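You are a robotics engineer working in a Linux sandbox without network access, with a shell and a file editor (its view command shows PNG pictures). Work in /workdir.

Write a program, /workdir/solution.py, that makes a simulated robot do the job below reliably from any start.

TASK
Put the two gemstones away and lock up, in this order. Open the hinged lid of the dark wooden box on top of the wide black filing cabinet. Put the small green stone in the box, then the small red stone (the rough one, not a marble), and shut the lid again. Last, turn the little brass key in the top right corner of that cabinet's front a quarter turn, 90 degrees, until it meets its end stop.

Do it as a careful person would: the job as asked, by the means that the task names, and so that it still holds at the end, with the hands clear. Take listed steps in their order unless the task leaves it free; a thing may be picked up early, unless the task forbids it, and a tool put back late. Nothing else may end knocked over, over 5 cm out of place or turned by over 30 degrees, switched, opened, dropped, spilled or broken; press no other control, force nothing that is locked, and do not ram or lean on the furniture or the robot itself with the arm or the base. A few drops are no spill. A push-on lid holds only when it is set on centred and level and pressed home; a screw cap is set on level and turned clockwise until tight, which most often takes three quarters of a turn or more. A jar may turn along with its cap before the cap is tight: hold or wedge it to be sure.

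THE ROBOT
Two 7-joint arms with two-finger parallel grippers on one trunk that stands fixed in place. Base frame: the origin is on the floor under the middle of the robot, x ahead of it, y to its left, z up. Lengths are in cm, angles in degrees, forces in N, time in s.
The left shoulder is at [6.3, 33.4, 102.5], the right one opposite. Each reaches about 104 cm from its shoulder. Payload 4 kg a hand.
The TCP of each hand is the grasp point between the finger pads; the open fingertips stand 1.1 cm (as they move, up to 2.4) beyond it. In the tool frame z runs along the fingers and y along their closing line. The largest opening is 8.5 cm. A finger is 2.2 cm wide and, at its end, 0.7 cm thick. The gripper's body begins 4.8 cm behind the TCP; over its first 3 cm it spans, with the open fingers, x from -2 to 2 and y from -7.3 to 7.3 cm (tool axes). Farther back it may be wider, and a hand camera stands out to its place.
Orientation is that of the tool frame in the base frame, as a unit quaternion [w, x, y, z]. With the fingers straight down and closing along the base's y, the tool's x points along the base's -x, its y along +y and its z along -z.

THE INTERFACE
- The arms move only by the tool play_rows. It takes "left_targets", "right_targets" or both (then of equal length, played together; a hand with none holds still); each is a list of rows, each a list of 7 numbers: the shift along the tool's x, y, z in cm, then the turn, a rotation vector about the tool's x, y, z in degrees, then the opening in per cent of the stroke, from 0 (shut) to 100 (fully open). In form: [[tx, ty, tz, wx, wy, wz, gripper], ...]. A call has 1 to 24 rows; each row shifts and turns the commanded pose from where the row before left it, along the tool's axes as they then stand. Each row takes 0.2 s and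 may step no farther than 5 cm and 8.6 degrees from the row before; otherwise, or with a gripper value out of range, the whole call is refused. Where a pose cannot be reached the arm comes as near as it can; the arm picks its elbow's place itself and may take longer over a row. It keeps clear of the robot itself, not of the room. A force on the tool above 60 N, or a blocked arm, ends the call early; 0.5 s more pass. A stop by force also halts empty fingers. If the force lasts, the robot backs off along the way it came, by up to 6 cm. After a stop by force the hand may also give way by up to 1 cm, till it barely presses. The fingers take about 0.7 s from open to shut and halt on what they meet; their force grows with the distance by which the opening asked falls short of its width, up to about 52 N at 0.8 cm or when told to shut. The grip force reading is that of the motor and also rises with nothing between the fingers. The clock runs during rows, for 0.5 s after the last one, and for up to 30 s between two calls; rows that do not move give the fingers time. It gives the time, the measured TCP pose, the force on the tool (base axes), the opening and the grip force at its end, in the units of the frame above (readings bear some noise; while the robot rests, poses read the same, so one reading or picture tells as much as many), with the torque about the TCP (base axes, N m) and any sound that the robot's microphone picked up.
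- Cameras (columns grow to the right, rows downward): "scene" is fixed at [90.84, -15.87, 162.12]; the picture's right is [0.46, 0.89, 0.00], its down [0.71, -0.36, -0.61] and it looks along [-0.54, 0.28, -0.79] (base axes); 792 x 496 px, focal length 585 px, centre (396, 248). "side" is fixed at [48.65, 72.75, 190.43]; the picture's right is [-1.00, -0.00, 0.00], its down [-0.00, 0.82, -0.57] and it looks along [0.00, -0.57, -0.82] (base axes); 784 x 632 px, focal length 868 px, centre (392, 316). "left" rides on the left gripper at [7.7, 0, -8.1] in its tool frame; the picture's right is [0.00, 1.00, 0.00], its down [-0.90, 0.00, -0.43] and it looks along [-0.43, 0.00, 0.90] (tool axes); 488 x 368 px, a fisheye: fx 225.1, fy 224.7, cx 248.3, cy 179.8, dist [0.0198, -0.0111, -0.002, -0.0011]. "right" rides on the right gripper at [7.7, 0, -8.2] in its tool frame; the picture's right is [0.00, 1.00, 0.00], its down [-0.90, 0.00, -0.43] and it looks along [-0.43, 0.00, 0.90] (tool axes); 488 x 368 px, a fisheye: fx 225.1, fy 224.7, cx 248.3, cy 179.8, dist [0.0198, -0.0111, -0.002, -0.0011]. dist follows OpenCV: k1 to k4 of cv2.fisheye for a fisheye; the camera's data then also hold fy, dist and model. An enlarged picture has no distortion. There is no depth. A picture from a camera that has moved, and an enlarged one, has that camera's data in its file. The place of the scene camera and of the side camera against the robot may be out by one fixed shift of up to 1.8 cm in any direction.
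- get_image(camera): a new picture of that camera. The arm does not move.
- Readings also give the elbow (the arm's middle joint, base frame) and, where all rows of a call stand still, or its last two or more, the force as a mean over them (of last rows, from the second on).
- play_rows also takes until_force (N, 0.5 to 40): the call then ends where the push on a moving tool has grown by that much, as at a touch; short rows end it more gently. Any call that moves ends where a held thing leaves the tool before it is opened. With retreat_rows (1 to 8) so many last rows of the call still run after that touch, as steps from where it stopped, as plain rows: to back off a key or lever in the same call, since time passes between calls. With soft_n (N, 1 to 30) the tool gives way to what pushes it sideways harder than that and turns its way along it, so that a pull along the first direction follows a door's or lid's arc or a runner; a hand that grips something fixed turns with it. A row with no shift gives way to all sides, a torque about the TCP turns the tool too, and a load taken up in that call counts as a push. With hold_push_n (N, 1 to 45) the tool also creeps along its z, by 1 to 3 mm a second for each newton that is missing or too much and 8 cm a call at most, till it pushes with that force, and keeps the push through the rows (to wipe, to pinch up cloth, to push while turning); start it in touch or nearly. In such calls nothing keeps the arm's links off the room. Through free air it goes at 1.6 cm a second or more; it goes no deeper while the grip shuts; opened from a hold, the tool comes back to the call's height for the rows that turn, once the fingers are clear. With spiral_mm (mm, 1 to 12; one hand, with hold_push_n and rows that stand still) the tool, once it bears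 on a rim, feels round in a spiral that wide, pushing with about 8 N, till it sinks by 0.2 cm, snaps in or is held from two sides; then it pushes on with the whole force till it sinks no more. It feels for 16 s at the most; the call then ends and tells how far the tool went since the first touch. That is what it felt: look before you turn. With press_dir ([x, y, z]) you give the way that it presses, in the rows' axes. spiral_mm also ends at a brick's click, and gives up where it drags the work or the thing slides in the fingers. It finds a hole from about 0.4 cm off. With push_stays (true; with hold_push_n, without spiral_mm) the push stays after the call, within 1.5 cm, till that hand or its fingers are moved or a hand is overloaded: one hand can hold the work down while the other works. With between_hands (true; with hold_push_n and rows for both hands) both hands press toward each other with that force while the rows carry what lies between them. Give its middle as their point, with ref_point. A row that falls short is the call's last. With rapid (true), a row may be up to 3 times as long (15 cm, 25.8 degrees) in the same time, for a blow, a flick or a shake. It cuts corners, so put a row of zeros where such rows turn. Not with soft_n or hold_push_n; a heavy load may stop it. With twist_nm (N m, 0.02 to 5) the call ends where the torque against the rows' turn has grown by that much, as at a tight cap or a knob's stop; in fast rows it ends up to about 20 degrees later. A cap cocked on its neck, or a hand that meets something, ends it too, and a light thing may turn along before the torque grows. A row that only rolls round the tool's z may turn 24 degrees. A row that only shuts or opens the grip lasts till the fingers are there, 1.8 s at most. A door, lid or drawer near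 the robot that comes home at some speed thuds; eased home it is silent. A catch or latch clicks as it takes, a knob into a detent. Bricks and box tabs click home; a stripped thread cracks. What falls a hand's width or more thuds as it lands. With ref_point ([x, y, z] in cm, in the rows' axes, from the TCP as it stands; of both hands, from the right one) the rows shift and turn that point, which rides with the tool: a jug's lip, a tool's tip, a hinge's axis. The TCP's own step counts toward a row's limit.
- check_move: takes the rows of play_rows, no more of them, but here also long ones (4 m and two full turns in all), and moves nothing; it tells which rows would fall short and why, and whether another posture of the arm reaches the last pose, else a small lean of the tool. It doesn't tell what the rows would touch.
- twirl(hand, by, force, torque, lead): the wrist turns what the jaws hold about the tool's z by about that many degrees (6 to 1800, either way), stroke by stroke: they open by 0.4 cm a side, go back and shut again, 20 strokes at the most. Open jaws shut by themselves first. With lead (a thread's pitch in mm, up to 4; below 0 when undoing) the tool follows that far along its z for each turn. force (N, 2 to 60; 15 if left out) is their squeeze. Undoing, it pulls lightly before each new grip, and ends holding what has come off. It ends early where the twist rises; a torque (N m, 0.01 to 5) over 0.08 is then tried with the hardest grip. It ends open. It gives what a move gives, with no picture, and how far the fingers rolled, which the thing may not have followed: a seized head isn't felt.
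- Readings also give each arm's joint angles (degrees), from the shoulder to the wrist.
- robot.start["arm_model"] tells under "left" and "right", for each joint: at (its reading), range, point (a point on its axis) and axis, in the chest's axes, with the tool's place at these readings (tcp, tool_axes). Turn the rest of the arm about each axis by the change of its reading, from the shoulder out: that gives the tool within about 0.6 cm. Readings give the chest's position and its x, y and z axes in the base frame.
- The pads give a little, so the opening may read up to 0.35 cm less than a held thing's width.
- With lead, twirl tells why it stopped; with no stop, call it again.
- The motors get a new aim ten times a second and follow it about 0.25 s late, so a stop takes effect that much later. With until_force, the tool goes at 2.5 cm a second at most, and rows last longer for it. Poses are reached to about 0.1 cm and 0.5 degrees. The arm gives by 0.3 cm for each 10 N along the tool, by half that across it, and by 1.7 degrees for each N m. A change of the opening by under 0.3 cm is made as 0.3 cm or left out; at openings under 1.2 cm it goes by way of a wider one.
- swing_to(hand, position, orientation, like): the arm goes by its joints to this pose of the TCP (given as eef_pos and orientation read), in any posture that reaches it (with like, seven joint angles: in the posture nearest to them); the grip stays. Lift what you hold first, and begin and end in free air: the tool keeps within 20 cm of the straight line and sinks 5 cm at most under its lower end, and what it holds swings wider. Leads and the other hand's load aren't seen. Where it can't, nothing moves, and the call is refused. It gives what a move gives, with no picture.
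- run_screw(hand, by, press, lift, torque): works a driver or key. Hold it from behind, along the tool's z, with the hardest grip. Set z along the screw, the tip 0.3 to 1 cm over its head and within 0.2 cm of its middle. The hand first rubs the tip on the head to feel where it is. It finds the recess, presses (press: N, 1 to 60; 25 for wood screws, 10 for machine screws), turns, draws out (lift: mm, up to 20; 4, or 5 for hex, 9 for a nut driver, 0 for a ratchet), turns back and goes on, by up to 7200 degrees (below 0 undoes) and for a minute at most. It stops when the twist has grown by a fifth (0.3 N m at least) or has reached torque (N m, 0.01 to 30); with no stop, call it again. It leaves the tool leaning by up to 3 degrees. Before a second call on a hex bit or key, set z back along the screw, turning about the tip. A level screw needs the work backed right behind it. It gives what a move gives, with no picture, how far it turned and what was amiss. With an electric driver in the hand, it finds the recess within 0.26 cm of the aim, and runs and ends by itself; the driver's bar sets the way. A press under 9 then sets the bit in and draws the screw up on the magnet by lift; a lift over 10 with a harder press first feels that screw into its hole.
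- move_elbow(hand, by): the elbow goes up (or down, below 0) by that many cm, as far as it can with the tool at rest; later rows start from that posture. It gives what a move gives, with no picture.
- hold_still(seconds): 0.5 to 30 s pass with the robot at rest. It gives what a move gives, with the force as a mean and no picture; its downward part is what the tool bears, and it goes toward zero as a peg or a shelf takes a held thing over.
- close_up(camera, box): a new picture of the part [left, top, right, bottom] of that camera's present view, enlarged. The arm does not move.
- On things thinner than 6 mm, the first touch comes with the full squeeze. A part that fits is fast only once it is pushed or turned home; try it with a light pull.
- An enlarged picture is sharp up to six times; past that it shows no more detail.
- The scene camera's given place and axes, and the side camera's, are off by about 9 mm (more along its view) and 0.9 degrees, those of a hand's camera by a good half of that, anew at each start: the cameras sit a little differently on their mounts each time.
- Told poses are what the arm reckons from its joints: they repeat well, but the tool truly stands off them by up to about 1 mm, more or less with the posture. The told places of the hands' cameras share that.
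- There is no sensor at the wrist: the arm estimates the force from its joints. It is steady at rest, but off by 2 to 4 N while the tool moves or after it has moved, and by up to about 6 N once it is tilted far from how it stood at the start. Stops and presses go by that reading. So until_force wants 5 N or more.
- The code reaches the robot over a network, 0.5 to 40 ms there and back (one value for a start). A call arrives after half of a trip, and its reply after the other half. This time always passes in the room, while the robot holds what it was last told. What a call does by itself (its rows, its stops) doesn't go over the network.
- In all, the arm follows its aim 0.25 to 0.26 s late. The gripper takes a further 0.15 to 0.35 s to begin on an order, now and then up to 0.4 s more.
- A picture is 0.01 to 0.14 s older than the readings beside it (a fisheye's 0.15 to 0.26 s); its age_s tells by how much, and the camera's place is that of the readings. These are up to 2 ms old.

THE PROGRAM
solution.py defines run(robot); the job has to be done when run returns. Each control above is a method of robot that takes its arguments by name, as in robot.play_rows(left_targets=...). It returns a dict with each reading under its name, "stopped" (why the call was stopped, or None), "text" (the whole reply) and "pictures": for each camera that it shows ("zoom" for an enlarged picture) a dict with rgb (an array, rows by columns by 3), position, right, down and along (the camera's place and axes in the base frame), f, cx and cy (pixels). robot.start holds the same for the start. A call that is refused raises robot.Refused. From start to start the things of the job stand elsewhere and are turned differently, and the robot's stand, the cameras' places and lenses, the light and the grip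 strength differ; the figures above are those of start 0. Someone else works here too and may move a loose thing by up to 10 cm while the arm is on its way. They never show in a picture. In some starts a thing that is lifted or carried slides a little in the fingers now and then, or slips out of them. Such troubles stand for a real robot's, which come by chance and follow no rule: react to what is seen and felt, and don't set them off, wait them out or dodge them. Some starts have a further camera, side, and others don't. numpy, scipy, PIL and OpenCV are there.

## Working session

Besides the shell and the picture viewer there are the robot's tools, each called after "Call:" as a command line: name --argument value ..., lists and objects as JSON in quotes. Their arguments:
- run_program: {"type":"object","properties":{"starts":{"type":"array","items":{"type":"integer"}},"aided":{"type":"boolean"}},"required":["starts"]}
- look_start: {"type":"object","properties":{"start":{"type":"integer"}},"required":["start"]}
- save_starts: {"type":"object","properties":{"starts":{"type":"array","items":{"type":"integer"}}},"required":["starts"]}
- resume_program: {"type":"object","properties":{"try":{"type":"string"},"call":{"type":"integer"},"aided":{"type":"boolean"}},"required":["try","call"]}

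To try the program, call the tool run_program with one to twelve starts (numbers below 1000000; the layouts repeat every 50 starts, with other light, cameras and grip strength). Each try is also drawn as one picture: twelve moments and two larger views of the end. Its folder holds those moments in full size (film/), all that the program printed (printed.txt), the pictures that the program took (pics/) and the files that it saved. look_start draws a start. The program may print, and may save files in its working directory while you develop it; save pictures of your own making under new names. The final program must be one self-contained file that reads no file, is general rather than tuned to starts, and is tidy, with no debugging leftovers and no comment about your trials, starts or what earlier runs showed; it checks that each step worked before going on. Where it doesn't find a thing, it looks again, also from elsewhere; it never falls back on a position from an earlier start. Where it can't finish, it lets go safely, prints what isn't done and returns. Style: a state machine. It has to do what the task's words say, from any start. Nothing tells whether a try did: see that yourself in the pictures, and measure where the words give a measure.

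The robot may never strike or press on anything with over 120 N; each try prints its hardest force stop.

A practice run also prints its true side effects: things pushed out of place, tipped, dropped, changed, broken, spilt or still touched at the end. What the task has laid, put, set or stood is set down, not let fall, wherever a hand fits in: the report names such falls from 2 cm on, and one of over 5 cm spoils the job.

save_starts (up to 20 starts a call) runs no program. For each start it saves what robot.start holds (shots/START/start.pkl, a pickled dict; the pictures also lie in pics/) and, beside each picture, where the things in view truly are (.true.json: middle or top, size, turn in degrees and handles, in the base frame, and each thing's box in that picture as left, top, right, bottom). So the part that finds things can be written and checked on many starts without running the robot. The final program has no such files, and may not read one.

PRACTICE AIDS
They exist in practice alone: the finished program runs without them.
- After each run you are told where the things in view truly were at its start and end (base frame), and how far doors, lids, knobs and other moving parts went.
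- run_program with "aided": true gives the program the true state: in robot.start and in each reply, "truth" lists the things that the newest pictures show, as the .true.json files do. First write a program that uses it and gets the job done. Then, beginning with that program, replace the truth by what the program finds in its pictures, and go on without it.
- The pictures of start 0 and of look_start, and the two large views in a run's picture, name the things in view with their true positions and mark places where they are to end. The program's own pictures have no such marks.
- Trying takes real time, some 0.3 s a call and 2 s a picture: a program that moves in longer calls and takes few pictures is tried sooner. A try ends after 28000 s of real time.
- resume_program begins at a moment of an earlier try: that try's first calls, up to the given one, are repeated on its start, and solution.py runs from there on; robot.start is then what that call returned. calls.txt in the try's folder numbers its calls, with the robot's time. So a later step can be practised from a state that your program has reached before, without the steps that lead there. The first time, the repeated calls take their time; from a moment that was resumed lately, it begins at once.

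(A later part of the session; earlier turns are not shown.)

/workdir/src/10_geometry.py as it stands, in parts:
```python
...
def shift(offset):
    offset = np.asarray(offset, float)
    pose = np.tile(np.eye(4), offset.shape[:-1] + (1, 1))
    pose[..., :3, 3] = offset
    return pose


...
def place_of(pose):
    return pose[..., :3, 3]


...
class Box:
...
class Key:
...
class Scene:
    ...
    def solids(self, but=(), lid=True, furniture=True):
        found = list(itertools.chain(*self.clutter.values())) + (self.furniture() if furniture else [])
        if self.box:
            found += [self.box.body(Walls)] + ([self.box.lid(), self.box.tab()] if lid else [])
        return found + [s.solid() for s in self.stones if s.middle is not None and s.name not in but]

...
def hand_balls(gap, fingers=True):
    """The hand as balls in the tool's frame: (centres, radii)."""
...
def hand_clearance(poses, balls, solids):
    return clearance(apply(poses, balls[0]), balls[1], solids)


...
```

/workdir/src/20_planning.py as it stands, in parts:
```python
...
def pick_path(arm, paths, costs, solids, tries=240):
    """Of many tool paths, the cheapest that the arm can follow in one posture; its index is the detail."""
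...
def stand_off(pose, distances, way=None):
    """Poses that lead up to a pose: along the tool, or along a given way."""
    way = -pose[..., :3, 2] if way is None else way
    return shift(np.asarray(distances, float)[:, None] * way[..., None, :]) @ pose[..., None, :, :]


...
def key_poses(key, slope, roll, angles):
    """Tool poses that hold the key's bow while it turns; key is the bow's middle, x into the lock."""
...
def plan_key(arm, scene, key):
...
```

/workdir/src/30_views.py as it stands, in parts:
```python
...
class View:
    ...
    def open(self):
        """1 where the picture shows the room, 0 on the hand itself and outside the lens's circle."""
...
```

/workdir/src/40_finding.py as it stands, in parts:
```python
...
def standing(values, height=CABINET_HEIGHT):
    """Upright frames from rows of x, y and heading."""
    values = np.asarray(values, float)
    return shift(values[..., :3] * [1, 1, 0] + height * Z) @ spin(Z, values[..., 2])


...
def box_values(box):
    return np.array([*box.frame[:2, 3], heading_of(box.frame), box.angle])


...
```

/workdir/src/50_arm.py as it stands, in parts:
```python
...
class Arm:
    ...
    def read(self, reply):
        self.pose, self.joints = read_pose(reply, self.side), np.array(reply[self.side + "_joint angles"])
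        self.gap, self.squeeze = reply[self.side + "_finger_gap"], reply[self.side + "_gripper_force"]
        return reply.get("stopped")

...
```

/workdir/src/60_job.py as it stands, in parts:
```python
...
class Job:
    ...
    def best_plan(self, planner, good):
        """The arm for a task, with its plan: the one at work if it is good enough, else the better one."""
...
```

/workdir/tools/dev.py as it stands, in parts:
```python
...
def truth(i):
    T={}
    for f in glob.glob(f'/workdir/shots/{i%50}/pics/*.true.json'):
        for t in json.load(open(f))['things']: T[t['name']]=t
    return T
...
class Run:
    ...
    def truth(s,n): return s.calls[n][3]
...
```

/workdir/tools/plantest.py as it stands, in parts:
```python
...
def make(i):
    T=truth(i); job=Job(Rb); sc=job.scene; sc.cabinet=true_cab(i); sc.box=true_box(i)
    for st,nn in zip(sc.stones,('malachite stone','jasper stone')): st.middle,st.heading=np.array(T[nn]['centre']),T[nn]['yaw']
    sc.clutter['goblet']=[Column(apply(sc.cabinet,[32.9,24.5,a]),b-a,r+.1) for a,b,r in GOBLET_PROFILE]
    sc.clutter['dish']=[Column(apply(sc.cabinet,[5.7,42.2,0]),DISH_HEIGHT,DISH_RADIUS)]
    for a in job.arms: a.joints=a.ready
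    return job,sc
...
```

```bash
cd /workdir; cat src/60_job.py src/90_dev.py
```

```text
# ---------------------------------------------------------------- the job

class Job:
    """The state machine. Each state is a method that returns the next one, or None at the end."""
    TRIES, STEPS = 5, 70
    OPENINGS = ((97, 0), (90, 1.5), (82, 3), (74, 4.5), (66, 6))

    def __init__(self, robot):
        self.robot = robot
        self.right, self.left = self.arms = Arm(robot, "right"), Arm(robot, "left")
        self.right.chain.trunk += self.left.at_rest()
        self.left.chain.trunk += self.right.at_rest()
        self.arm = self.right                       # the arm at work; the other one waits
        self.scene = Scene(stones=[Stone("green", 3.5, 2.8, (-0.15, -0.35), on_rock=True),
                                   Stone("red", 4.0, 3.1, (0.27, 0.4))])
        self.box_views = []                         # the last look at the whole box
        self.way_out = []                           # poses that lead the hand back into the open
        self.key = self.key_stop = None             # the key as last seen, and its angle at the end stop
        self.lid_swings, self.key_turned = 0, False
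        self.failures = Counter()

    def run(self):
        state = self.prepare
        for _ in range(self.STEPS):
            try:
                state = state()
            except (Trouble, self.robot.Refused) as trouble:
                print(f"{state.__name__}: {trouble}")
                state = self.after_trouble(state)
            if state is None:
                break
        self.finish()

    def after_trouble(self, state):
        step = state.__name__, len(self.loose_stones())
        self.failures[step] += 1
        for arm in self.arms:
            arm.doubt = 0.8 * (self.failures[step] - 1)
        return self.recover if self.failures[step] < self.TRIES else None

    def loose_stones(self):
        return [stone for stone in self.scene.stones if not stone.stowed]

    # -- moves and looks that the states share

    def best_plan(self, planner, good):
        """The arm for a task, with its plan: the one at work if it is good enough, else the better one."""
        offers = []
        for arm in [self.arm] if self.arm.load else self.arms:
            plan = planner(arm)
            if plan:
                offers.append((plan.cost + (arm is self.left), arm, plan))
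                if plan.cost < good:
                    break
        return min(offers, key=lambda offer: offer[0])[1:] if offers else (None, None)

    def go(self, arm, plan):
        """Brings an arm to the beginning of its plan."""
        if not plan:
            raise Trouble("neither arm can get there")
        if arm is not self.arm:
            self.arm.travel(self.arm.ready, self.scene)
            self.arm = arm
        arm.travel(plan.joints, self.scene)
        if not arm.load:
            arm.grip(plan.gap or STROKE)

    def withdraw(self):
        if self.way_out:
            poses, self.way_out = self.way_out, []
            self.arm.move(poses)

    def view_of(self, points, distance, towards=Z, apart=()):
        """Takes a camera to where it sees the points well."""
        points, eyes = points.reshape(-1, 3), [view.eye for view in apart]

        def planner(arm):
            return plan_look(arm, self.scene, points, distance, towards, eyes)

        plan = planner(self.arm)
        self.go(*((self.arm, plan) if plan and plan.cost < 9 else self.best_plan(planner, 9)))

    def overview(self, earlier, height=5.0):
        """A new view of the cabinet's top, above all of what the earlier ones did not show."""
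        points = over_top(self.scene.cabinet, height, 4.0).reshape(-1, 3)
        if self.scene.box:
            points = points[self.scene.box.body().distance(points) > 1]
        seen = sum((view.sees(points, self.scene.screens()) for view in earlier), np.zeros(len(points), int))
        self.view_of(np.repeat(points, np.where(seen > 0, 1, 4), axis=0), 50, apart=earlier)
        return self.arm.look()

    def refit_box(self, views, earlier=(), angles=()):
        """Measures the box anew from close by; it has to be about where it was."""
        box = track_box(views, self.scene.box, earlier, angles)
        if box is None:
            raise Trouble("the box is not where it was")
        self.scene.box = box

    def check_stone(self, stone):
        """Makes sure that a stone still lies where it was measured, if the camera can see that place."""
        view = self.arm.look_at(stone.middle, 6)
        if view.sees(plane(shift(stone.middle), *[(-1, 0, 1)] * 2, 0.3), self.scene.screens()).all():
            found = find_stone([view], self.scene, stone)
            if found is None or np.linalg.norm(found - stone.middle) > 1.2:
                raise Trouble(f"the {stone.name} stone is not where it was")

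    def check_load(self):
        if self.arm.gap < 1.2:
            raise Trouble("the stone is not in the fingers")

    def let_go(self):
        self.arm.grip(self.arm.gap + 0.9)
        self.arm.load = None
        self.withdraw()

    # -- states

    def prepare(self):
        """Both arms take up their waiting places and check their cameras; they look for the cabinet."""
        views = []
        for arm in self.arms:
            arm.travel(arm.ready, self.scene)
            if arm.sight is None:
                arm.calibrate()
            views += [arm.sight, View(self.robot.start["pictures"][arm.side], arm.mount,
                                      read_pose(self.robot.start, arm.side), cast=arm.sight.cast)]
        self.scene.cabinet = find_cabinet(views)
        if self.scene.cabinet is None:
            raise Trouble("the cabinet is not in sight")
        return self.survey

    def survey(self):
        """Looks the whole top over, from new places till the box is found."""
        scene, views = self.scene, []
        for count in range(1, 6):
            views.append(self.overview(views))
            if count == 1:
                continue
            if scene.box is None:
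                cabinet = find_cabinet(views + [arm.sight for arm in self.arms])
                scene.cabinet = scene.cabinet if cabinet is None else cabinet
            scene.clutter = {"goblet": find_goblet(views, scene), "dish": find_dish(views, scene)}
            box = find_box(views, scene, (0.0, 60.0, 90.0) if self.lid_swings else (0.0,))
            if box:
                scene.box = box
                for stone in self.loose_stones():
                    stone.middle = None if stone is self.arm.load else find_stone(views, scene, stone)
                return self.inspect
        raise Trouble("the box is not in sight")

    def inspect(self):
        """Looks at the box from above: how its lid stands, and what is in it."""
        scene, box = self.scene, self.scene.box
        floor = plane(box.frame, *[np.linspace(-5, 5, 4)] * 2, BOX_FLOOR + 1.5).reshape(-1, 3)
        outline = np.concatenate([box.lid().grown(0.5).corners(), box.body().grown(0.5).corners()[::2]])
        self.view_of(np.concatenate([floor, outline]) if box.angle else outline, 34)
        self.box_views = [self.arm.look(), self.arm.picture_of(outline.mean(0), 15)]
        self.refit_box(self.box_views, angles=(0.0, 45.0, 70.0, 95.0) if self.lid_swings else ())
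        for stone in scene.stones if scene.box.angle else ():
            found = None if stone is self.arm.load else find_stowed(self.box_views, scene.box, stone)
            if found is not None:
                stone.middle, stone.stowed = found, True
        return self.decide

    def decide(self):
        angle = self.scene.box.angle
        if self.arm.load:
            return self.stow_stone
        if self.loose_stones():
            return self.open_lid if angle < 62 or (angle < 86 and self.lid_swings < 2) else self.locate_stone
        if angle > 0:
            return self.shut_lid
        return None if self.key_turned else self.turn_key

    def open_lid(self):
        angle = self.scene.box.angle
        targets = [target for target in self.OPENINGS if target[0] > angle + 6]
        arm, plan = self.best_plan(lambda arm: plan_lid(arm, self.scene, targets), 5)
        if not plan and angle >= 62:
            self.lid_swings += 1
            return self.decide
        self.swing_lid(arm, plan)
        return self.inspect

    def shut_lid(self):
        targets = [(0, 0)] + [(angle, 6) for angle in (60, 72) if angle < self.scene.box.angle - 12]
        self.swing_lid(*self.best_plan(lambda arm: plan_lid(arm, self.scene, targets), 5))
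        return self.inspect

    def swing_lid(self, arm, plan):
        """Takes the lid by its tab to the plan's angle."""
        self.go(arm, plan)
        (hold, target), views = plan.detail, []
        for stage in (1, 2):
            views.append(arm.look_at(place_of(self.scene.box.tab().frame), 16 - 4 * stage))
            views += [arm.picture()] * (stage == 1)
            self.refit_box(views, self.box_views)
            path = swing_path(hold, self.scene.box, target, 22)
            if stage == 1:
                self.way_out = [arm.pose]
                arm.reach(path[1:2])
        arm.check(path[1::2])
        self.way_out.insert(0, path[1])
        arm.reach(path[1:3], step=0.5, until_force=12)
        arm.grip(hold.openings()[1])
        if isinstance(hold, Pinch) and arm.squeeze < 6:
            raise Trouble("the fingers missed the tab")
        self.lid_swings += 1
        stopped = arm.move(eased_swing(hold, self.scene.box, target))
        self.way_out = [shift(place_of(path[-1]) - place_of(path[-2])) @ arm.pose]
        if stopped:
            self.way_out = [arm.pose @ along(Z, -5)]
            raise Trouble(f"the lid did not follow ({stopped})")
        arm.grip(hold.openings()[0])
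        self.scene.box = replace(self.scene.box, angle=float(target))
        self.withdraw()

    def locate_stone(self):
        """Finds the next stone and measures it from above, with the cabinet behind it."""
        scene, stone, views = self.scene, self.loose_stones()[0], []
        while stone.middle is None:
            if len(views) == 5:
                raise Trouble(f"the {stone.name} stone is not in sight")
            views.append(self.overview(views, height=1.0))
            stone.middle = find_stone(views, scene, stone)
        outward = unit(stone.middle - apply(scene.cabinet, [25, 25, 0]))
        self.view_of(plane(shift(stone.middle), *[(-2.5, 0, 2.5)] * 2), 26, Z + 0.06 * scene.overhang(stone.middle, 4) * outward)
        measured = measure_stone(self.arm.look_at(stone.middle, 7), scene, stone)
        if measured is None:
            raise Trouble(f"the {stone.name} stone is not where it was")
        stone.middle, stone.heading = measured
        return self.pick_stone

    def pick_stone(self):
        scene, stone = self.scene, self.loose_stones()[0]

        def planner(arm):
            plan = plan_pick(arm, scene, stone)
            if not plan:
                return None
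            stow = plan_stow(arm, scene, stone, np.linalg.inv(plan.poses[-1]) @ stone.frame(), stone.width)
            return replace(plan, cost=plan.cost + (min(stow.cost, 12) if stow else 12))

        arm, plan = self.best_plan(planner, 6)
        self.go(arm, plan)
        self.check_stone(stone)
        self.way_out = list(plan.poses[2::-1])
        arm.reach(plan.poses[:3])
        arm.reach(plan.poses[3:], step=0.5, until_force=10)
        self.check_stone(stone)
        arm.grip(0)
        self.check_load()
        arm.load, arm.held, stone.middle = stone, np.linalg.inv(arm.pose) @ stone.frame(), None
        self.way_out = lifting_path(arm, scene) or self.way_out
        self.withdraw()
        self.check_load()
        return self.stow_stone

    def stow_stone(self):
        scene, arm, stone = self.scene, self.arm, self.arm.load
        plan = plan_stow(arm, scene, stone, arm.held, arm.gap)
        if not plan or plan.detail > 1.8:
            better = plan_stow(self.left if arm is self.right else self.right, scene, stone, arm.held, arm.gap)
            if better and (not plan or better.detail < plan.detail - 0.5) and better.detail < 1.8:
                return self.hand_over
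        self.go(arm, plan)
        self.check_load()
        before = scene.box
        self.refit_box([arm.look(), arm.picture_of(apply(before.frame, BOX_HEIGHT * Z), 12)], self.box_views)
        poses = scene.box.frame @ np.linalg.inv(before.frame) @ plan.poses
        self.way_out = list(poses[-3::-1])
        arm.reach(poses[:3])
        self.check_load()
        arm.move([*poses[3:], along(Z, -0.4 * (plan.detail < 0.3)) @ poses[-1]], step=0.5, until_force=7)
        self.check_load()
        self.let_go()
        return self.inspect

    def hand_over(self):
        """Lays the stone down where both arms reach it."""
        self.lay_down()
        return self.locate_stone

    def lay_down(self):
        scene, arm, stone = self.scene, self.arm, self.arm.load
        plan = plan_lay(arm, scene, stone, arm.held, self.arms)
        self.go(arm, plan)
        self.way_out = list(plan.poses[-2::-1])
        arm.move([*plan.poses, along(Z, -0.6) @ plan.poses[-1]], step=0.5, until_force=7)
        self.check_load()
        stone.middle = apply(arm.pose, place_of(arm.held)) * [1, 1, 0] + (scene.top() + STONE_HEIGHT / 2) * Z
        self.let_go()

    def look_at_key(self, views):
        """Measures the key from two sides, and in the views given; returns all the views."""
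        scene = self.scene
        corner = plane(scene.cabinet, (-4.0, -1.0), (1, 4, 8), -2.5)
        for towards in (-0.5 * X - Y + 0.6 * Z, -X + 0.6 * Z):
            self.view_of(corner, 24, towards)
            views = [*views, self.arm.look_at(corner.mean((0, 1)), 7)]
        self.key = find_key(views, scene.cabinet)
        if self.key is None:
            raise Trouble("the key is not in sight")
        return views

    def turn_key(self):
        """Turns the key by its bow, slowly at the end, till the fingers give at its stop."""
        views = self.look_at_key([])
        arm, plan = self.best_plan(lambda arm: plan_key(arm, self.scene, self.key), 9)
        self.go(arm, plan)
        self.key = key = track_key(views + [arm.look_at(place_of(self.key.frame), 5)], self.key)
        if self.key_stop is None:
            self.key_stop = key.angle + KEY_TURN
        begin = min(key.angle + 2, self.key_stop - 10)
        poses = functools.partial(key_poses, key.frame, *plan.detail)
        self.way_out = list(stand_off(poses(begin), [7]))
        arm.reach(stand_off(poses(begin), [3]))
        arm.reach([poses(begin)], step=0.5, until_force=12)
        arm.grip(0)
        angles = [*np.linspace(begin, self.key_stop - 6, 18)[1:], *self.key_stop + np.linspace(-4, 6, 7)]
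        arm.move(poses(np.array(angles)), twist_nm=1.5)
        self.way_out = [arm.pose @ along(Z, -7)]
        arm.grip(plan.gap)
        self.withdraw()
        return self.check_key

    def check_key(self):
        self.look_at_key([self.arm.look_at(place_of(self.key.frame), 5)])
        if self.key.angle < self.key_stop - 7:
            raise Trouble(f"the key stands {self.key_stop - self.key.angle:.0f} degrees short of its stop")
        self.key_turned = True
        return self.decide

    def recover(self):
        """Frees the hand after trouble, and looks at everything again."""
        arm = self.arm
        arm.settle()
        if arm.gap < 1.2:
            arm.load = None
        if not arm.load and self.way_out:
            arm.grip(max(arm.gap + 1.0, arm.asked))
        self.withdraw()
        return self.prepare if self.scene.cabinet is None else self.survey

    def finish(self):
        """Leaves the hands empty and clear, and tells what is not done."""
        for step in (self.recover, lambda: self.arm.load and self.lay_down(), lambda: self.arm.travel(self.arm.ready, self.scene)):
            try:
                step()
            except (Trouble, self.robot.Refused) as trouble:
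                print(f"finish: {trouble}")
        undone = [f"the {stone.name} stone is not in the box" for stone in self.loose_stones()]
        undone += ["the lid is not shut"] * bool(self.scene.box and self.scene.box.angle)
        undone += ["the key is not turned"] * (not self.key_turned)
        print("Not done: " + "; ".join(undone) if undone else "Done.")


def run(robot):
    Job(robot).run()

# ---- dev only
import pickle, time, traceback, copy
TRUTH = False
np.set_printoptions(precision=2, suppress=True, linewidth=200)
class Spy:
    def __init__(s, robot):
        s.r=robot; s.start=robot.start; s.Refused=robot.Refused; s.truth={}; s.t=0; s.n=0; s.f=open('log.txt','w'); s.views=[]; s.take(robot.start); s.depth=0
    def take(s,r):
        for t in r.get('truth') or []: s.truth[t['name']]=t
    def log(s,*a): print(f'{s.t:6.1f} #{s.n}',*a,file=s.f,flush=True)
    def __getattr__(s,name):
        def call(**k):
            s.n+=1
            try: r=getattr(s.r,name)(**k)
            except s.Refused as e: s.log('  REFUSED',name,str(e)[:200]); raise
            s.take(r); s.t=r.get('time_s',s.t)
            h=k.get('hand') or ('left' if 'left_targets' in k else 'right')
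            if name=='play_rows':
                rows=k[h+'_targets']; snd=[l for l in r['text'].split('\n') if 'sound' in l.lower() or 'heard' in l.lower()]
                s.log('  .rows',h[0],len(rows),f'g{rows[-1][-1]:.0f}','F',r[h+'_contact_force'],'T',r[h+'_wrist_torque'],'gap',r[h+'_finger_gap'],r[h+'_gripper_force'],(r['stopped'] or '')[:90],*snd)
            if name=='swing_to': s.log('  .swing',h[0],np.array(k['position']).round(),'dq',int(np.abs(np.array(r[h+'_joint angles'])-k['like']).max()),r['stopped'] or '')
            if name=='check_move' and 'every row' not in r['text']: s.log('  CHECK',r['text'][:400])
            return r
        return call
def _tbox(T):
    b=T.get('keepsake box'); l=T.get('keepsake box lid')
    if not (b and l): return None
    a=np.array(l['axis']); h1=np.degrees(np.arctan2(a[0],-a[1])); h=b['yaw']-90.; h+=0.5*((h1-h+180)%360-180)
    B=Box(standing([*b['centre'][:2],h]),float(l['now']) if l['now']>.5 else 0.)
    e=np.mean([np.zeros(3),np.array(l['pivot'])-place_of(B.lid_frame()),np.array(l['handles'][0])-apply(B.lid_frame(),[14.7,0,.4])],0)
    return Box(shift(e*[1,1,0])@B.frame,B.angle)
def _short(x):
    if isinstance(x,Plan): return f'Plan c{x.cost:.1f} gap{x.gap:.1f} {x.detail} q{x.joints.round()}'.replace('np.float64','').replace('np.int64','')
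    if isinstance(x,Box):
        v=box_values(x); t=_tbox(SPY.truth)
        if not t: return f'Box{v}'
        d=v-box_values(t); d[2]=(d[2]+180)%360-180
        return f"Box true{box_values(t).round(1)} err{d.round(1)} tab{t.tab().local(place_of(x.tab().frame))}"
    if isinstance(x,Key):
        k=SPY.truth.get('filing cabinet key')
        return f'Key{place_of(x.frame)} {x.angle:.1f}'+(f" err{place_of(x.frame)-k['handles'][0]} now {k['now']}" if k else '')
    if isinstance(x,(tuple,list)): return '('+', '.join(map(_short,x[:1] if x and isinstance(x[0],Column) else x[:3]))+')'
    if isinstance(x,Column): return f'Col{x.foot}'
    if isinstance(x,np.ndarray): return str(x[:3,3] if x.shape==(4,4) else x)
    if isinstance(x,float): return f'{x:.2f}'
    return str(x)
def _true(name,a,r,tr):
    t=_tbox(SPY.truth)
    if name=='find_box' and t: return t
    if name=='track_box' and t: return t
    return r
CALLS=[]; SCORES=[]; _bf=best_fit
def best_fit(fits):
    r=_bf(fits); SCORES.append(r[1]); return r
def _wrap(name):
    f=globals()[name]
    def g(*a,**k):
        if SPY.depth: return f(*a,**k)
        keep=name[:4] in('find','fit_','meas','trac')
        if keep: CALLS.append((name,SPY.t,[[getattr(v,'idx',None) for v in x] if isinstance(x,list) and x and isinstance(x[0],View) else x.idx if isinstance(x,View) else _plain(x) for x in a],copy.deepcopy(SPY.truth)))
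        t=time.process_time(); SPY.depth+=1; SCORES.clear()
        try: r=f(*a,**k)
        finally: SPY.depth-=1
        who=a[0].side[0] if isinstance(a[0],Arm) else ''
        st=[x for x in a if isinstance(x,Stone)]; tr=st and SPY.truth.get({'green':'malachite stone','red':'jasper stone'}[st[0].name])
        SPY.log(' ',name,who,f'[{len(CALLS)-1}]' if keep else '',_short(r) if name!='plan_transit' else len(r),*( [st[0].name] if st else []),*(['true',tr['centre'],tr['yaw']] if tr and keep else []),f'{time.process_time()-t:.1f}s',f'score {np.array(SCORES[-2:])}' if name[-4:] in('_box','_key') and keep else '')
        return _true(name,a,r,tr) if TRUTH else r
    globals()[name]=g
def _plain(x):
    if isinstance(x,(Box,Stone,Scene,Column,Key)): return (type(x).__name__,{k:_plain(v) for k,v in vars(x).items()})
    if isinstance(x,dict): return {k:_plain(v) for k,v in x.items()}
    if isinstance(x,list): return [_plain(v) for v in x]
    return x
for _n in 'calibrate find_cabinet find_box track_box find_goblet find_dish find_stone find_stowed measure_stone find_key track_key plan_lid plan_pick plan_stow plan_lay plan_key plan_look plan_transit'.split(): _wrap(_n)
_vinit=View.__init__
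def _vi(s,picture,*a,**k):
    _vinit(s,picture,*a,**k); s.idx=len(SPY.views); SPY.views.append((picture,a,k,SPY.t))
View.__init__=_vi
def _state(name):
    f=getattr(Job,name)
    def g(self):
        SPY.log(name.upper())
        try: return f(self)
        except Trouble as e: SPY.log('TROUBLE',e); raise
    g.__name__=name; setattr(Job,name,g)
for _n in 'prepare survey inspect open_lid shut_lid locate_stone pick_stone stow_stone hand_over turn_key check_key recover finish'.split():
    if hasattr(Job,_n): _state(_n)
def run(robot):
    global SPY
    SPY=Spy(robot)
    try: Job(SPY).run()
    except Exception: SPY.log(traceback.format_exc()); print(traceback.format_exc()[-600:])
    finally:
        for p,*_ in SPY.views: p['rgb']=cv2.imencode('.png',p['rgb'])[1] if p['rgb'].ndim==3 else p['rgb']
        pickle.dump((SPY.views,CALLS),open('views.pkl','wb'))
```

```bash
cd /workdir; cat tools/dev.py tools/ed.py tools/evalseq.py tools/evalbox.py tools/plantest.py tools/tr.sh; ls tools runs
```

```text
import sys,time,pickle,json,glob,os
sys.path.insert(0,'/workdir/tools')
for _f in sorted(glob.glob('/workdir/src/[0-8]*.py')): exec(compile(open(_f).read(),_f,'exec'))
from mont import montage,gam
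np.set_printoptions(precision=2,suppress=True,linewidth=200)
def truth(i):
    T={}
    for f in glob.glob(f'/workdir/shots/{i%50}/pics/*.true.json'):
        for t in json.load(open(f))['things']: T[t['name']]=t
    return T
def true_box(i):
    b=truth(i)['keepsake box']; return Box(shift([*b['centre'][:2],72])@spin(Z,b['yaw']-90.))
def true_cab(i):
    k=truth(i)['filing cabinet key']['pivot']; return shift([k[0]+.6,k[1]-4.2,72])
def meta(i):
    out={}
    for x in pickle.load(open(f'/workdir/runs/008_start{i}/meta.pkl','rb')):
        T=shift(x['pose'][0]); T[:3,:3]=x['pose'][1]; out[x['tag'],x['hand']]=(x['pic'],T,x['gap'])
    return out
SETS=(0,52,103,64,118,69,78,132)
def u8(a,lo=0,hi=255):
    a=np.clip((a-lo)/(hi-lo)*255,0,255).astype(np.uint8)
    return a[...,::-1].copy() if a.ndim==3 else cv2.cvtColor(a,cv2.COLOR_GRAY2BGR)
class Run:
    def __init__(s,d):
        s.raw,s.calls=pickle.load(open(f'/workdir/runs/{d}/views.pkl','rb')); s.cache={}
    def view(s,i):
        if i not in s.cache:
            p,a,k,t=s.raw[i]; p=dict(p); p['rgb']=cv2.imdecode(p['rgb'],1) if p['rgb'].ndim<3 else p['rgb']
            v=View(p,*a,**k); v.t=t; v.idx=i; s.cache[i]=v
        return s.cache[i]
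    def un(s,x):
        if isinstance(x,tuple) and len(x)==2 and isinstance(x[1],dict) and isinstance(x[0],str): return globals()[x[0]](**{k:s.un(v) for k,v in x[1].items()})
        if isinstance(x,dict): return {k:s.un(v) for k,v in x.items()}
        if isinstance(x,list): return [s.un(v) for v in x]
        return x
    def args(s,n):
        name,t,a,tr=s.calls[n]; a=list(a)
        a[0]=[s.view(i) for i in a[0]] if isinstance(a[0],list) else s.view(a[0])
        return [a[0]]+[s.un(x) for x in a[1:]]
    def truth(s,n): return s.calls[n][3]
    def tbox(s,n):
        T=s.truth(n); b=T['keepsake box']; l=T.get('keepsake box lid')
        return Box(shift([*b['centre'][:2],72])@spin(Z,b['yaw']-90.),float(l['now']) if l else 0.)
def img(v,g=0.6,s=1):
    im=u8(255*(np.clip(v.rgb,0,255)/255)**g)
    return cv2.resize(im,None,fx=s,fy=s,interpolation=cv2.INTER_CUBIC) if s!=1 else im
def draw(im,v,edges,c=(0,255,0),s=1):
    for e in np.asarray(edges).reshape(-1,2,3):
        p=(v.project(np.linspace(e[0],e[1],8))+.5)*s-.5
        cv2.polylines(im,[np.round(p.clip(-5000,5000)*8).astype(np.int32)],False,c,1,cv2.LINE_AA,3)
    return im
def drawbox(im,v,b,c=(0,255,0),s=1):
    for bl in (b.body(),b.lid(),b.tab()): draw(im,v,carry(bl.frame,bl.edges(v.eye)),c,s)
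    return im
def sheet(ims,name,cols=3,h=None):
    h=h or max(i.shape[0] for i in ims)
    ims=[cv2.resize(i,(int(i.shape[1]*h/i.shape[0]),h),interpolation=cv2.INTER_AREA) if i.shape[0]!=h else i for i in ims]
    rows=[np.hstack(ims[k:k+cols]) for k in range(0,len(ims),cols)]; w=max(r.shape[1] for r in rows)
    cv2.imwrite('/workdir/view/'+name+'.jpg',np.vstack([np.pad(r,((0,0),(0,w-r.shape[1]),(0,0))) for r in rows]),[1,90])
def sub(p,a,b):
    p='/workdir/src/'+p if not p.startswith('tools') else '/workdir/'+p; s=open(p).read(); assert s.count(a)==1,(p,a,s.count(a)); open(p,'w').write(s.replace(a,b))
def span(p,a,b,new):
    p='/workdir/src/'+p; s=open(p).read(); assert s.count(a)==1,(p,a,s.count(a)); i=s.index(a); j=s.index(b,i+1) if b else len(s); open(p,'w').write(s[:i]+new+s[j:])
G,P,V,F,A,J,D='10_geometry.py 20_planning.py 30_views.py 40_finding.py 50_arm.py 60_job.py 90_dev.py'.split()
exec(open('/workdir/tools/evalbox.py').read().split("if __name__")[0])
for kv in os.environ.get('SET','').split(): exec(kv)
def seq(d):
    R=Run(d); rng=np.random.default_rng(0); earlier=[]; out=[]; et=None
    st={}; s=''
    for l in open(f'/workdir/runs/{d}/log.txt'):
        w=l.split()
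        if len(w)==3 and w[2].isupper(): s=w[2][:4].lower()
        if len(w)>3 and w[2] in('track_box','find_box'): st[int(w[3][1:-1])]=s
    cur=None
    for n,c in enumerate(R.calls):
        if n not in st: continue
        if c[0]=='find_box': earlier=R.args(n)[0]; cur=None; continue
        if len(out)>13: break
        vs,b=R.args(n)[:2]; t=exact(R,n); t0=time.time()
        if st[n]=='insp' or cur is None:
            v=box_values(b)+rng.normal(0,1,4)*[.3,.3,1.2,1.5*(b.angle>0)]; cur=box_from(v)
        f=track_box(vs,cur,[] if st[n]=='insp' else earlier); cur=f or cur
        if st[n]=='insp': earlier=vs
        e=err(f,t) if f else (np.full(4,9.),np.full(3,9.))
        out.append((d[-2:],n,st[n],len(vs),t.angle,*e,track_box.score,time.time()-t0))
    return out
if __name__=='__main__':
    import multiprocessing as mp
    O=sum(mp.Pool(2).map(seq,sys.argv[1:],1),[])
    for o in O:
        final=o[2] in('open','shut') and o[3]==3
        if os.environ.get('ALL') or final or np.abs(o[6]).max()>.45 or o[7]<.55: print(*o[:4],f'a{o[4]:.0f}',o[5],o[6],f'{o[7]:.2f} {o[8]:.1f}s')
    for k in('open','shut','insp','stow'):
        S=[o for o in O if o[2]==k and (o[3]==3 or k in('insp','stow'))]
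        if S: print(k,len(S),'rms',np.sqrt(np.mean([o[5]**2 for o in S],0)),np.sqrt(np.mean([o[6]**2 for o in S],0)),'mean',np.mean([o[6] for o in S],0),'score',np.percentile([o[7] for o in S],[0,50]))
exec(open('/workdir/tools/dev.py').read())
def exact(R,n):
    T=R.truth(n); b=T['keepsake box']; l=T['keepsake box lid']
    a=np.array(l['axis']); h1=np.degrees(np.arctan2(a[0],-a[1])); h=b['yaw']-90.; h+=0.5*((h1-h+180)%360-180)
    B=Box(standing([*b['centre'][:2],h]),float(l['now']) if l['now']>.5 else 0.)
    e=np.mean([np.zeros(3),np.array(l['pivot'])-place_of(B.lid_frame()),np.array(l['handles'][0])-apply(B.lid_frame(),[14.7,0,.4])],0)
    return Box(shift(e*[1,1,0])@B.frame,B.angle)
def err(b,t):
    d=box_values(b)-box_values(t); d[2]=(d[2]+180)%360-180
    return np.r_[d[:2]@t.frame[:2,:2],d[2:]], t.tab().local(place_of(b.tab().frame))
if __name__=='__main__':
  for d in sys.argv[1:]:
    R=Run(d)
    for n,c in enumerate(R.calls):
        if c[0] not in('fit_box','track_box') or R.calls[n-1][0]=='find_box' and c[0]=='fit_box': continue
        vs,b=R.args(n)[:2]; t=exact(R,n); t0=time.time()
        f=track_box(vs,b)
        print(n,len(vs),f'a{t.angle:.0f} d{np.linalg.norm(vs[-1].eye-place_of(t.tab().frame)):.0f}','prior',err(b,t)[1].round(1),'fit',*(err(f,t) if f else [None]),f'{track_box.score:.2f} {time.time()-t0:.1f}s')
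exec(open('/workdir/tools/dev.py').read())
for kv in os.environ.get('SET','').split(): exec(kv)
class Rb: start=pickle.load(open('/workdir/shots/0/start.pkl','rb'))
def make(i):
    T=truth(i); job=Job(Rb); sc=job.scene; sc.cabinet=true_cab(i); sc.box=true_box(i)
    for st,nn in zip(sc.stones,('malachite stone','jasper stone')): st.middle,st.heading=np.array(T[nn]['centre']),T[nn]['yaw']
    sc.clutter['goblet']=[Column(apply(sc.cabinet,[32.9,24.5,a]),b-a,r+.1) for a,b,r in GOBLET_PROFILE]
    sc.clutter['dish']=[Column(apply(sc.cabinet,[5.7,42.2,0]),DISH_HEIGHT,DISH_RADIUS)]
    for a in job.arms: a.joints=a.ready
    return job,sc
def show(p):
    if not p: return None
    d,tg=p.detail
    return f"c{p.cost:.1f} to{tg} "+(f"PINCH r{d.roll:.0f} l{d.lean} p{np.array(d.pitches)} b{d.bite}" if isinstance(d,Pinch) else f"FORK r{d.roll:.0f} y{d.yaw}")
def lid(i):
    job,sc=make(i); t=time.time()
    a,p=job.best_plan(lambda a:plan_lid(a,sc,job.OPENINGS),5)
    return f'{i} {a and a.side[0]} {show(p)} t{time.time()-t:.0f}',p and p.detail[1]
def rest(i):
    job,sc=make(i); t=time.time(); sc.box.angle=float(os.environ.get('ANGLE',97)); out=[]
    for st in sc.stones:
        r=[]
        for a in job.arms:
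            p=plan_pick(a,sc,st)
            if not p: r.append(a.side[0]+':-'); q=None; continue
            held=np.linalg.inv(p.poses[-1])@st.frame()
            q=plan_stow(a,sc,st,held,st.breadth(p.detail[0]+90))
            r.append(f"{a.side[0]}:c{p.cost:.1f} t{p.detail[1]} k{(p.detail[0]-st.heading+90)%180-90:.0f} "+(f"s{q.cost:.1f} lift{q.detail:.1f}" if q else 's-'))
            if q and p.cost+q.cost<6: break
        if q: st.middle=apply(q.poses[-1],place_of(held))
        out.append(' '.join(r))
    return f"{i} {' || '.join(out)} t{time.time()-t:.0f}",0
if __name__=='__main__':
    import multiprocessing as mp
    for l,_ in mp.Pool(2).imap(globals()[sys.argv[1]],[int(x) for x in sys.argv[2:]] or range(40)): print(l,flush=True)
#!/bin/bash
# tr.sh RUN [before] [max]: log lines before each TROUBLE, without swings/looks
grep -v -E "\.swing|plan_look|plan_transit|find_goblet|find_dish" /workdir/runs/$1/log.txt | grep -B${2:-6} TROUBLE | sed -e 's/  */ /g' -e 's/\[ /[/g' -e 's/; the commanded pose.*heard/ heard/' | cut -c1-200 | head -${3:-40}
runs:
003_start4
004_start4
005_start16
005_start4
006_start1
007_start32
007_start5
008_start0
008_start103
008_start118
008_start132
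008_start52
008_start64
008_start69
008_start78
009_start0
009_start4
010_start1
010_start2
010_start3
010_start4
010_start5
010_start6
010_start7
010_start8
011_start10
011_start11
011_start12
011_start13
011_start15
011_start2
011_start6
011_start9
mounts.pkl

tools:
base.py
boxdims.py
build.sh
dev.py
e1.py
e2.py
e3.py
e4.py
e5.py
e6.py
ed.py
evalbox.py
evalfind.py
evalkey.py
evalseq.py
evalstone.py
focal.py
handeye.py
keydims.py
kin.py
mont.py
par.sh
plantest.py
scores.py
summ.py
tr.sh
util.py
vis.py
```

```bash
cd /workdir; grep -v '\.rows\|\.swing\|plan_transit' runs/011_start2/log.txt | tail -40 | cut -c1-220
```

```text
 351.1 #200   find_key  [38] Key[ 48.7  -13.55  70.02] -1.3 err[ 0.2  -0.05 -0.08] now -0.0 0.8s score [0.62 0.63]
 351.1 #200   plan_key r  None 0.1s 
 351.1 #200   plan_key l  None 0.0s 
 351.1 #200 TROUBLE neither arm can get there
 351.1 #200 RECOVER
 353.1 #201 SURVEY
 353.1 #201   plan_look r  Plan c5.2 gap0.0 4 q[26. 46. -5. 31. -1. 87. 17.] 0.7s 
 366.2 #208   plan_look r  Plan c6.2 gap0.0 1 q[  1.  52. -11.  33. -18.  74.  53.] 0.3s 
 370.0 #211   find_goblet  [39] (Col[84.16  6.96 72.  ]) 0.1s 
 370.0 #211   find_dish  [40] (Col[56.69 24.26 72.  ]) 0.0s 
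 370.0 #211   find_box  [41] Box true[56.9 -5.8 91.1  0. ] err[-0.1  0.  -0.8  0. ] tab[ 0.05 -0.04  0.  ] 7.0s score [1.03]
 370.0 #211 INSPECT
 370.0 #211   plan_look r  Plan c2.2 gap0.0 8 q[  7.  27. -14.  74.  -4.  72.  53.] 0.1s 
 381.7 #216   track_box  [42] Box true[56.9 -5.8 91.1  0. ] err[-0.  -0.  -0.2  0. ] tab[-0.04 -0.02  0.  ] 1.2s score [1.11]
 381.7 #216 TURN_KEY
 381.7 #216   plan_look r  Plan c3.1 gap0.0 97 q[-56.  78. -41. 104.  -6.  32. 124.] 0.2s 
 389.1 #220   plan_look r  Plan c5.6 gap0.0 204 q[ 45.  74. -51. 126. -95. -99. -13.] 0.2s 
 403.7 #227   find_key  [43] Key[ 48.69 -13.55  70.  ] -0.3 err[ 0.19 -0.05 -0.1 ] now -0.0 0.8s score [0.74 0.77]
 403.7 #227   plan_key r  None 0.1s 
 403.7 #227   plan_key l  None 0.0s 
 403.7 #227 TROUBLE neither arm can get there
 403.7 #227 RECOVER
 405.6 #228 SURVEY
 405.6 #228   plan_look r  Plan c5.8 gap0.0 34 q[37. 50.  8. 26. -6. 77. -1.] 0.7s 
 420.2 #235   plan_look r  Plan c4.8 gap0.0 0 q[ 13.  44.   1.  29. -16.  81.  30.] 0.3s 
 424.0 #238   find_goblet  [44] (Col[84.13  7.02 72.  ]) 0.1s 
 424.0 #238   find_dish  [45] (Col[56.99 24.56 72.  ]) 0.0s 
 424.0 #238   find_box  [46] Box true[56.9 -5.8 91.1  0. ] err[-0.2  0.1 -0.5  0. ] tab[0.11 0.17 0.  ] 6.9s score [0.96]
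 424.0 #238 INSPECT
 424.0 #238   plan_look r  Plan c2.3 gap0.0 3 q[ 13.  20.   1.  96. -34.  46.  68.] 0.1s 
 436.5 #243   track_box  [47] Box true[56.9 -5.8 91.1  0. ] err[-0.  -0.  -0.1  0. ] tab[-0.02  0.03  0.  ] 1.2s score [1.09]
 436.5 #243 TURN_KEY
 436.5 #243   plan_look r  Plan c3.1 gap0.0 62 q[-63.  86. -44. 106. -15.  39. 137.] 0.1s 
 443.8 #247   plan_look r  Plan c5.6 gap0.0 77 q[  71.   66.   -8.  115. -107.  -64.   -3.] 0.2s 
 458.8 #255   find_key  [48] Key[ 48.67 -13.43  69.99] -5.8 err[ 0.17  0.07 -0.11] now -0.0 0.8s score [0.68 0.65]
 458.8 #255   plan_key r  None 0.1s 
 458.8 #255   plan_key l  None 0.0s 
 458.8 #255 TROUBLE neither arm can get there
 458.8 #255 FINISH
 458.8 #255 RECOVER
```

```bash
cd /workdir; cat > tools/keytest.py <<'EOF'
exec(open('/workdir/tools/plantest.py').read().split("if __name__")[0])
def tkey(i):
    k=truth(i)['filing cabinet key']; return Key(shift(np.array(k['handles'][0])+[0.15,0,0]),-4.0)
def key(i):
    job,sc=make(i); t=time.time()
    for s in sc.stones: s.middle=None
    a,p=job.best_plan(lambda a:plan_key(a,sc,tkey(i)),9)
    return f"{i} {place_of(tkey(i).frame)} box{box_values(sc.box)} {a and a.side[0]} "+(f"c{p.cost:.1f} {p.detail} q{p.joints.round()}" if p else 'NONE')
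if __name__=='__main__':
    import multiprocessing as mp
    for l in mp.Pool(2).imap(key,[int(x) for x in sys.argv[1:]] or range(40)): print(l.replace('np.float64','').replace('np.int64',''),flush=True)
EOF
python3 tools/keytest.py
cat > /tmp/k.py <<'EOF'
exec(open('/workdir/tools/keytest.py').read().split("if __name__")[0])
job,sc=make(2); key=tkey(2); arm=job.right
for s in sc.stones: s.middle=None
for slope in range(0,91,10):
  for roll in (0.,180.):
    t=key_poses(key.frame,slope,roll,np.linspace(-4,100,8)); path=np.concatenate([stand_off(t[0],[7,3]),t,stand_off(t[-1],[3,7])])
    b=hand_balls(2.5,fingers=False)
    print(slope,roll,[round(float(hand_clearance(path,b,[s]).min()),1) for s in sc.solids()+arm.chain.trunk if hand_clearance(path,b,[s]).min()<3],[type(s).__name__ for s in sc.solids()+arm.chain.trunk if hand_clearance(path,b,[s]).min()<3])
EOF
python3 /tmp/k.py
```

```text
0 [53.65 -8.5  70.1 ] box[ 65.2   1.2 -77.    0. ] r c3.2 ((50), (0.0)) q[ 60.  47.  13. 127. -57. -29.   7.]
1 [ 48.65 -13.5   70.1 ] box[ 80.4 -10.3 109.    0. ] r c3.3 ((90), (0.0)) q[ 42.  43.  22. 100. -17.  42. -12.]
2 [ 48.65 -13.5   70.1 ] box[57.1 -5.4 92.   0. ] r c7.5 ((70), (180.0)) q[ 50.  37.  17. 123.  33.   9. 112.]
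3 [ 53.65 -13.5   70.1 ] box[ 90.3 -10.8 146.    0. ] r c2.7 ((90), (0.0)) q[ 38.  47.  22.  90. -16.  48. -11.]
4 [ 53.65 -13.5   70.1 ] box[  63.8  -11.7 -171.     0. ] r c3.5 ((50), (0.0)) q[ 47.  46.   3. 134. -48. -38.   4.]
5 [ 48.65 -13.5   70.1 ] box[ 90.7 -10.4  82.    0. ] r c3.3 ((90), (0.0)) q[ 42.  43.  22. 100. -17.  42. -12.]
6 [48.65 -8.5  70.1 ] box[66.4  1.  -7.   0. ] r c3.7 ((70), (0.0)) q[ 58.  39.  21. 117.  13.  13. -55.]
7 [ 48.65 -18.5   70.1 ] box[  81.2  -16.1 -116.     0. ] r c2.9 ((90), (0.0)) q[ 37.  41.  22. 104. -17.  40.  -6.]
8 [ 58.65 -13.5   70.1 ] box[ 76.2 -10.1  -2.    0. ] r c2.6 ((50), (0.0)) q[ 45.  47.   9. 127. -44. -31.   6.]
9 [ 53.65 -13.5   70.1 ] box[66.3 -5.2 29.   0. ] r c3.3 ((70), (0.0)) q[ 37.  39.   6. 115.  43.  15. -73.]
10 [58.65 -8.5  70.1 ] box[ 78.7  -6.9 176.    0. ] r c2.7 ((50), (0.0)) q[ 55.  48.  14. 121. -57. -25.  13.]
11 [58.65 -8.5  70.1 ] box[ 67.6  -6.1 -80.    0. ] r c2.7 ((50), (0.0)) q[ 55.  48.  14. 121. -57. -25.  13.]
12 [53.65 -8.5  70.1 ] box[75.5 -6.5 96.   0. ] r c2.9 ((90), (0.0)) q[ 42.  49.  21.  85. -16.  51. -17.]
13 [ 48.65 -13.5   70.1 ] box[  77.9  -10.8 -119.     0. ] r c3.3 ((90), (0.0)) q[ 42.  43.  22. 100. -17.  42. -12.]
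14 [ 53.65 -13.5   70.1 ] box[ 85.6 -10.    6.    0. ] r c2.7 ((90), (0.0)) q[ 38.  47.  22.  90. -16.  48. -11.]
15 [53.65 -8.5  70.1 ] box[ 62.   -0.9 -88.    0. ] r c3.2 ((50), (0.0)) q[ 60.  47.  13. 127. -57. -29.   7.]
16 [53.65 -8.5  70.1 ] box[ 66.4  -5.6 160.    0. ] r c3.2 ((50), (0.0)) q[ 60.  47.  13. 127. -57. -29.   7.]
17 [ 58.65 -13.5   70.1 ] box[77.  -6.2  4.   0. ] r c2.6 ((50), (0.0)) q[ 45.  47.   9. 127. -44. -31.   6.]
18 [ 48.65 -13.5   70.1 ] box[ 87.3 -10.5  92.    0. ] r c3.3 ((90), (0.0)) q[ 42.  43.  22. 100. -17.  42. -12.]
19 [ 53.65 -18.5   70.1 ] box[ 64.1 -11.5 -28.    0. ] r c4.2 ((60), (0.0)) q[ 46.  40.  21. 131. -24. -15.  -8.]
20 [ 58.65 -18.5   70.1 ] box[ 71.8  -8.7 -36.    0. ] r c2.1 ((80), (0.0)) q[ 46.  49.  41.  99. -39.  38.  13.]
21 [ 58.65 -13.5   70.1 ] box[ 66.3 -10.3  -1.    0. ] r c2.9 ((40), (0.0)) q[ 43.  55.  -1. 132. -44. -56.  -0.]
22 [ 53.65 -13.5   70.1 ] box[68.1 -6.6 32.   0. ] r c3.3 ((70), (0.0)) q[ 37.  39.   6. 115.  43.  15. -73.]
23 [ 48.65 -13.5   70.1 ] box[68.4  0.2 -1.   0. ] r c3.3 ((90), (0.0)) q[ 42.  43.  22. 100. -17.  42. -12.]
24 [ 53.65 -13.5   70.1 ] box[ 66.9 -11.5  -8.    0. ] r c3.5 ((50), (0.0)) q[ 47.  46.   3. 134. -48. -38.   4.]
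25 [ 58.65 -13.5   70.1 ] box[  83.6  -10.3 -164.     0. ] r c2.6 ((50), (0.0)) q[ 45.  47.   9. 127. -44. -31.   6.]
26 [ 53.65 -13.5   70.1 ] box[81.9 -9.5  1.   0. ] r c2.7 ((90), (0.0)) q[ 38.  47.  22.  90. -16.  48. -11.]
27 [53.65 -8.5  70.1 ] box[ 76.3  -5.7 -89.    0. ] r c2.9 ((90), (0.0)) q[ 42.  49.  21.  85. -16.  51. -17.]
28 [ 53.65 -18.5   70.1 ] box[ 82.6 -16.8  82.    0. ] r c2.7 ((90), (0.0)) q[ 33.  45.  22.  94. -16.  45.  -6.]
29 [ 53.65 -13.5   70.1 ] box[ 69.   -9.9 129.    0. ] r c3.3 ((70), (0.0)) q[ 37.  39.   6. 115.  43.  15. -73.]
30 [ 48.65 -13.5   70.1 ] box[  81.1  -10.9 -178.     0. ] r c3.3 ((90), (0.0)) q[ 42.  43.  22. 100. -17.  42. -12.]
31 [ 53.65 -13.5   70.1 ] box[ 73.5 -10.  162.    0. ] r c2.7 ((90), (0.0)) q[ 38.  47.  22.  90. -16.  48. -11.]
32 [ 48.65 -18.5   70.1 ] box[  69.2  -15.5 -117.     0. ] r c2.9 ((90), (0.0)) q[ 37.  41.  22. 104. -17.  40.  -6.]
33 [ 53.65 -13.5   70.1 ] box[ 66.5  -9.  -49.    0. ] r c3.5 ((50), (0.0)) q[ 47.  46.   3. 134. -48. -38.   4.]
34 [48.65 -8.5  70.1 ] box[58.7 -1.7 58.   0. ] r c4.9 ((70), (180.0)) q[ 55.  39.  16. 117.  25.  15. 114.]
35 [ 48.65 -13.5   70.1 ] box[ 86. -12.  85.   0.] r c3.3 ((90), (0.0)) q[ 42.  43.  22. 100. -17.  42. -12.]
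36 [ 58.65 -13.5   70.1 ] box[ 77.2   2.2 -94.    0. ] r c2.6 ((50), (0.0)) q[ 45.  47.   9. 127. -44. -31.   6.]
37 [ 48.65 -13.5   70.1 ] box[ 74. -11.  43.   0.] r c3.3 ((90), (0.0)) q[ 42.  43.  22. 100. -17.  42. -12.]
38 [ 53.65 -18.5   70.1 ] box[ 79.3 -15.6 120.    0. ] r c2.7 ((90), (0.0)) q[ 33.  45.  22.  94. -16.  45.  -6.]
39 [ 53.65 -13.5   70.1 ] box[  79.2  -10.1 -109.     0. ] r c2.7 ((90), (0.0)) q[ 38.  47.  22.  90. -16.  48. -11.]Traceback (most recent call last):
  File "/tmp/k.py", line 1, in <module>
    exec(open('/workdir/tools/keytest.py').read().split("if __name__")[0])
    ~~~~^^^^^^^^^^^^^^^^^^^^^^^^^^^^^^^^^^^^^^^^^^^^^^^^^^^^^^^^^^^^^^^^^^
  File "<string>", line 1
    exec(open('/workdir/tools/plantest.py').read().split("
                                                         ^
SyntaxError: unterminated string literal (detected at line 1)
```

```bash
cd /workdir; cat > /tmp/k.py <<'EOF'
__name__='x'
exec(open('/workdir/tools/keytest.py').read())
job,sc=make(2); key=tkey(2); arm=job.right
sc.box=Box(standing([56.9,-5.8,91.1]))
for s in sc.stones: s.middle=None
for slope in range(0,91,10):
  for roll in (0.,180.):
    t=key_poses(key.frame,slope,roll,np.linspace(-4,100,8)); path=np.concatenate([stand_off(t[0],[7,3]),t,stand_off(t[-1],[3,7])])
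    b=hand_balls(2.5,fingers=False)
    S=sc.solids()+arm.chain.trunk
    p=pick_path(arm,path[None],np.zeros(1),sc.solids())
    print(slope,roll,[(k,type(s).__name__,round(float(hand_clearance(path,b,[s]).min()),1),int(hand_clearance(path,b,[s]).argmin())) for k,s in enumerate(S) if hand_clearance(path,b,[s]).min()<2],p and round(p.cost,1))
EOF
python3 /tmp/k.py; sed -i 's/^exec(open(.\/workdir\/tools\/plantest.py.).read().split("if __name__")\[0\])/exec(open("\/workdir\/tools\/plantest.py").read().split("if __na"+"me__")[0])/' tools/keytest.py
```

```text
0 0.0 [(14, 'Block', -6.5, 0)] None
0 180.0 [(14, 'Block', -6.5, 0)] None
10 0.0 [(14, 'Block', -6.2, 11)] None
10 180.0 [(14, 'Block', -6.2, 11)] None
20 0.0 [(14, 'Block', -4.7, 11)] None
20 180.0 [(14, 'Block', -4.7, 11)] None
30 0.0 [(14, 'Block', -2.3, 11)] None
30 180.0 [(14, 'Block', -2.3, 11)] None
40 0.0 [(14, 'Block', 1.1, 11)] None
40 180.0 [(14, 'Block', 1.1, 11)] None
50 0.0 [(11, 'Walls', 1.9, 2), (12, 'Block', 1.3, 2)] None
50 180.0 [] None
60 0.0 [(11, 'Walls', 0.3, 2), (12, 'Block', -1.1, 2)] None
60 180.0 [] None
70 0.0 [(11, 'Walls', -0.4, 2), (12, 'Block', -1.9, 2)] 3.1
70 180.0 [(11, 'Walls', 0.0, 2), (12, 'Block', 0.2, 2)] 3.4
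80 0.0 [(11, 'Walls', -1.2, 2), (12, 'Block', -2.1, 2)] 3.3
80 180.0 [(11, 'Walls', -0.5, 2), (12, 'Block', -1.5, 2)] 2.3
90 0.0 [(6, 'Block', 1.2, 9), (11, 'Walls', -2.0, 2), (12, 'Block', -1.6, 2)] 1.5
90 180.0 [(6, 'Block', 1.2, 9), (11, 'Walls', -0.5, 2), (12, 'Block', -1.6, 2)] 3.1
```

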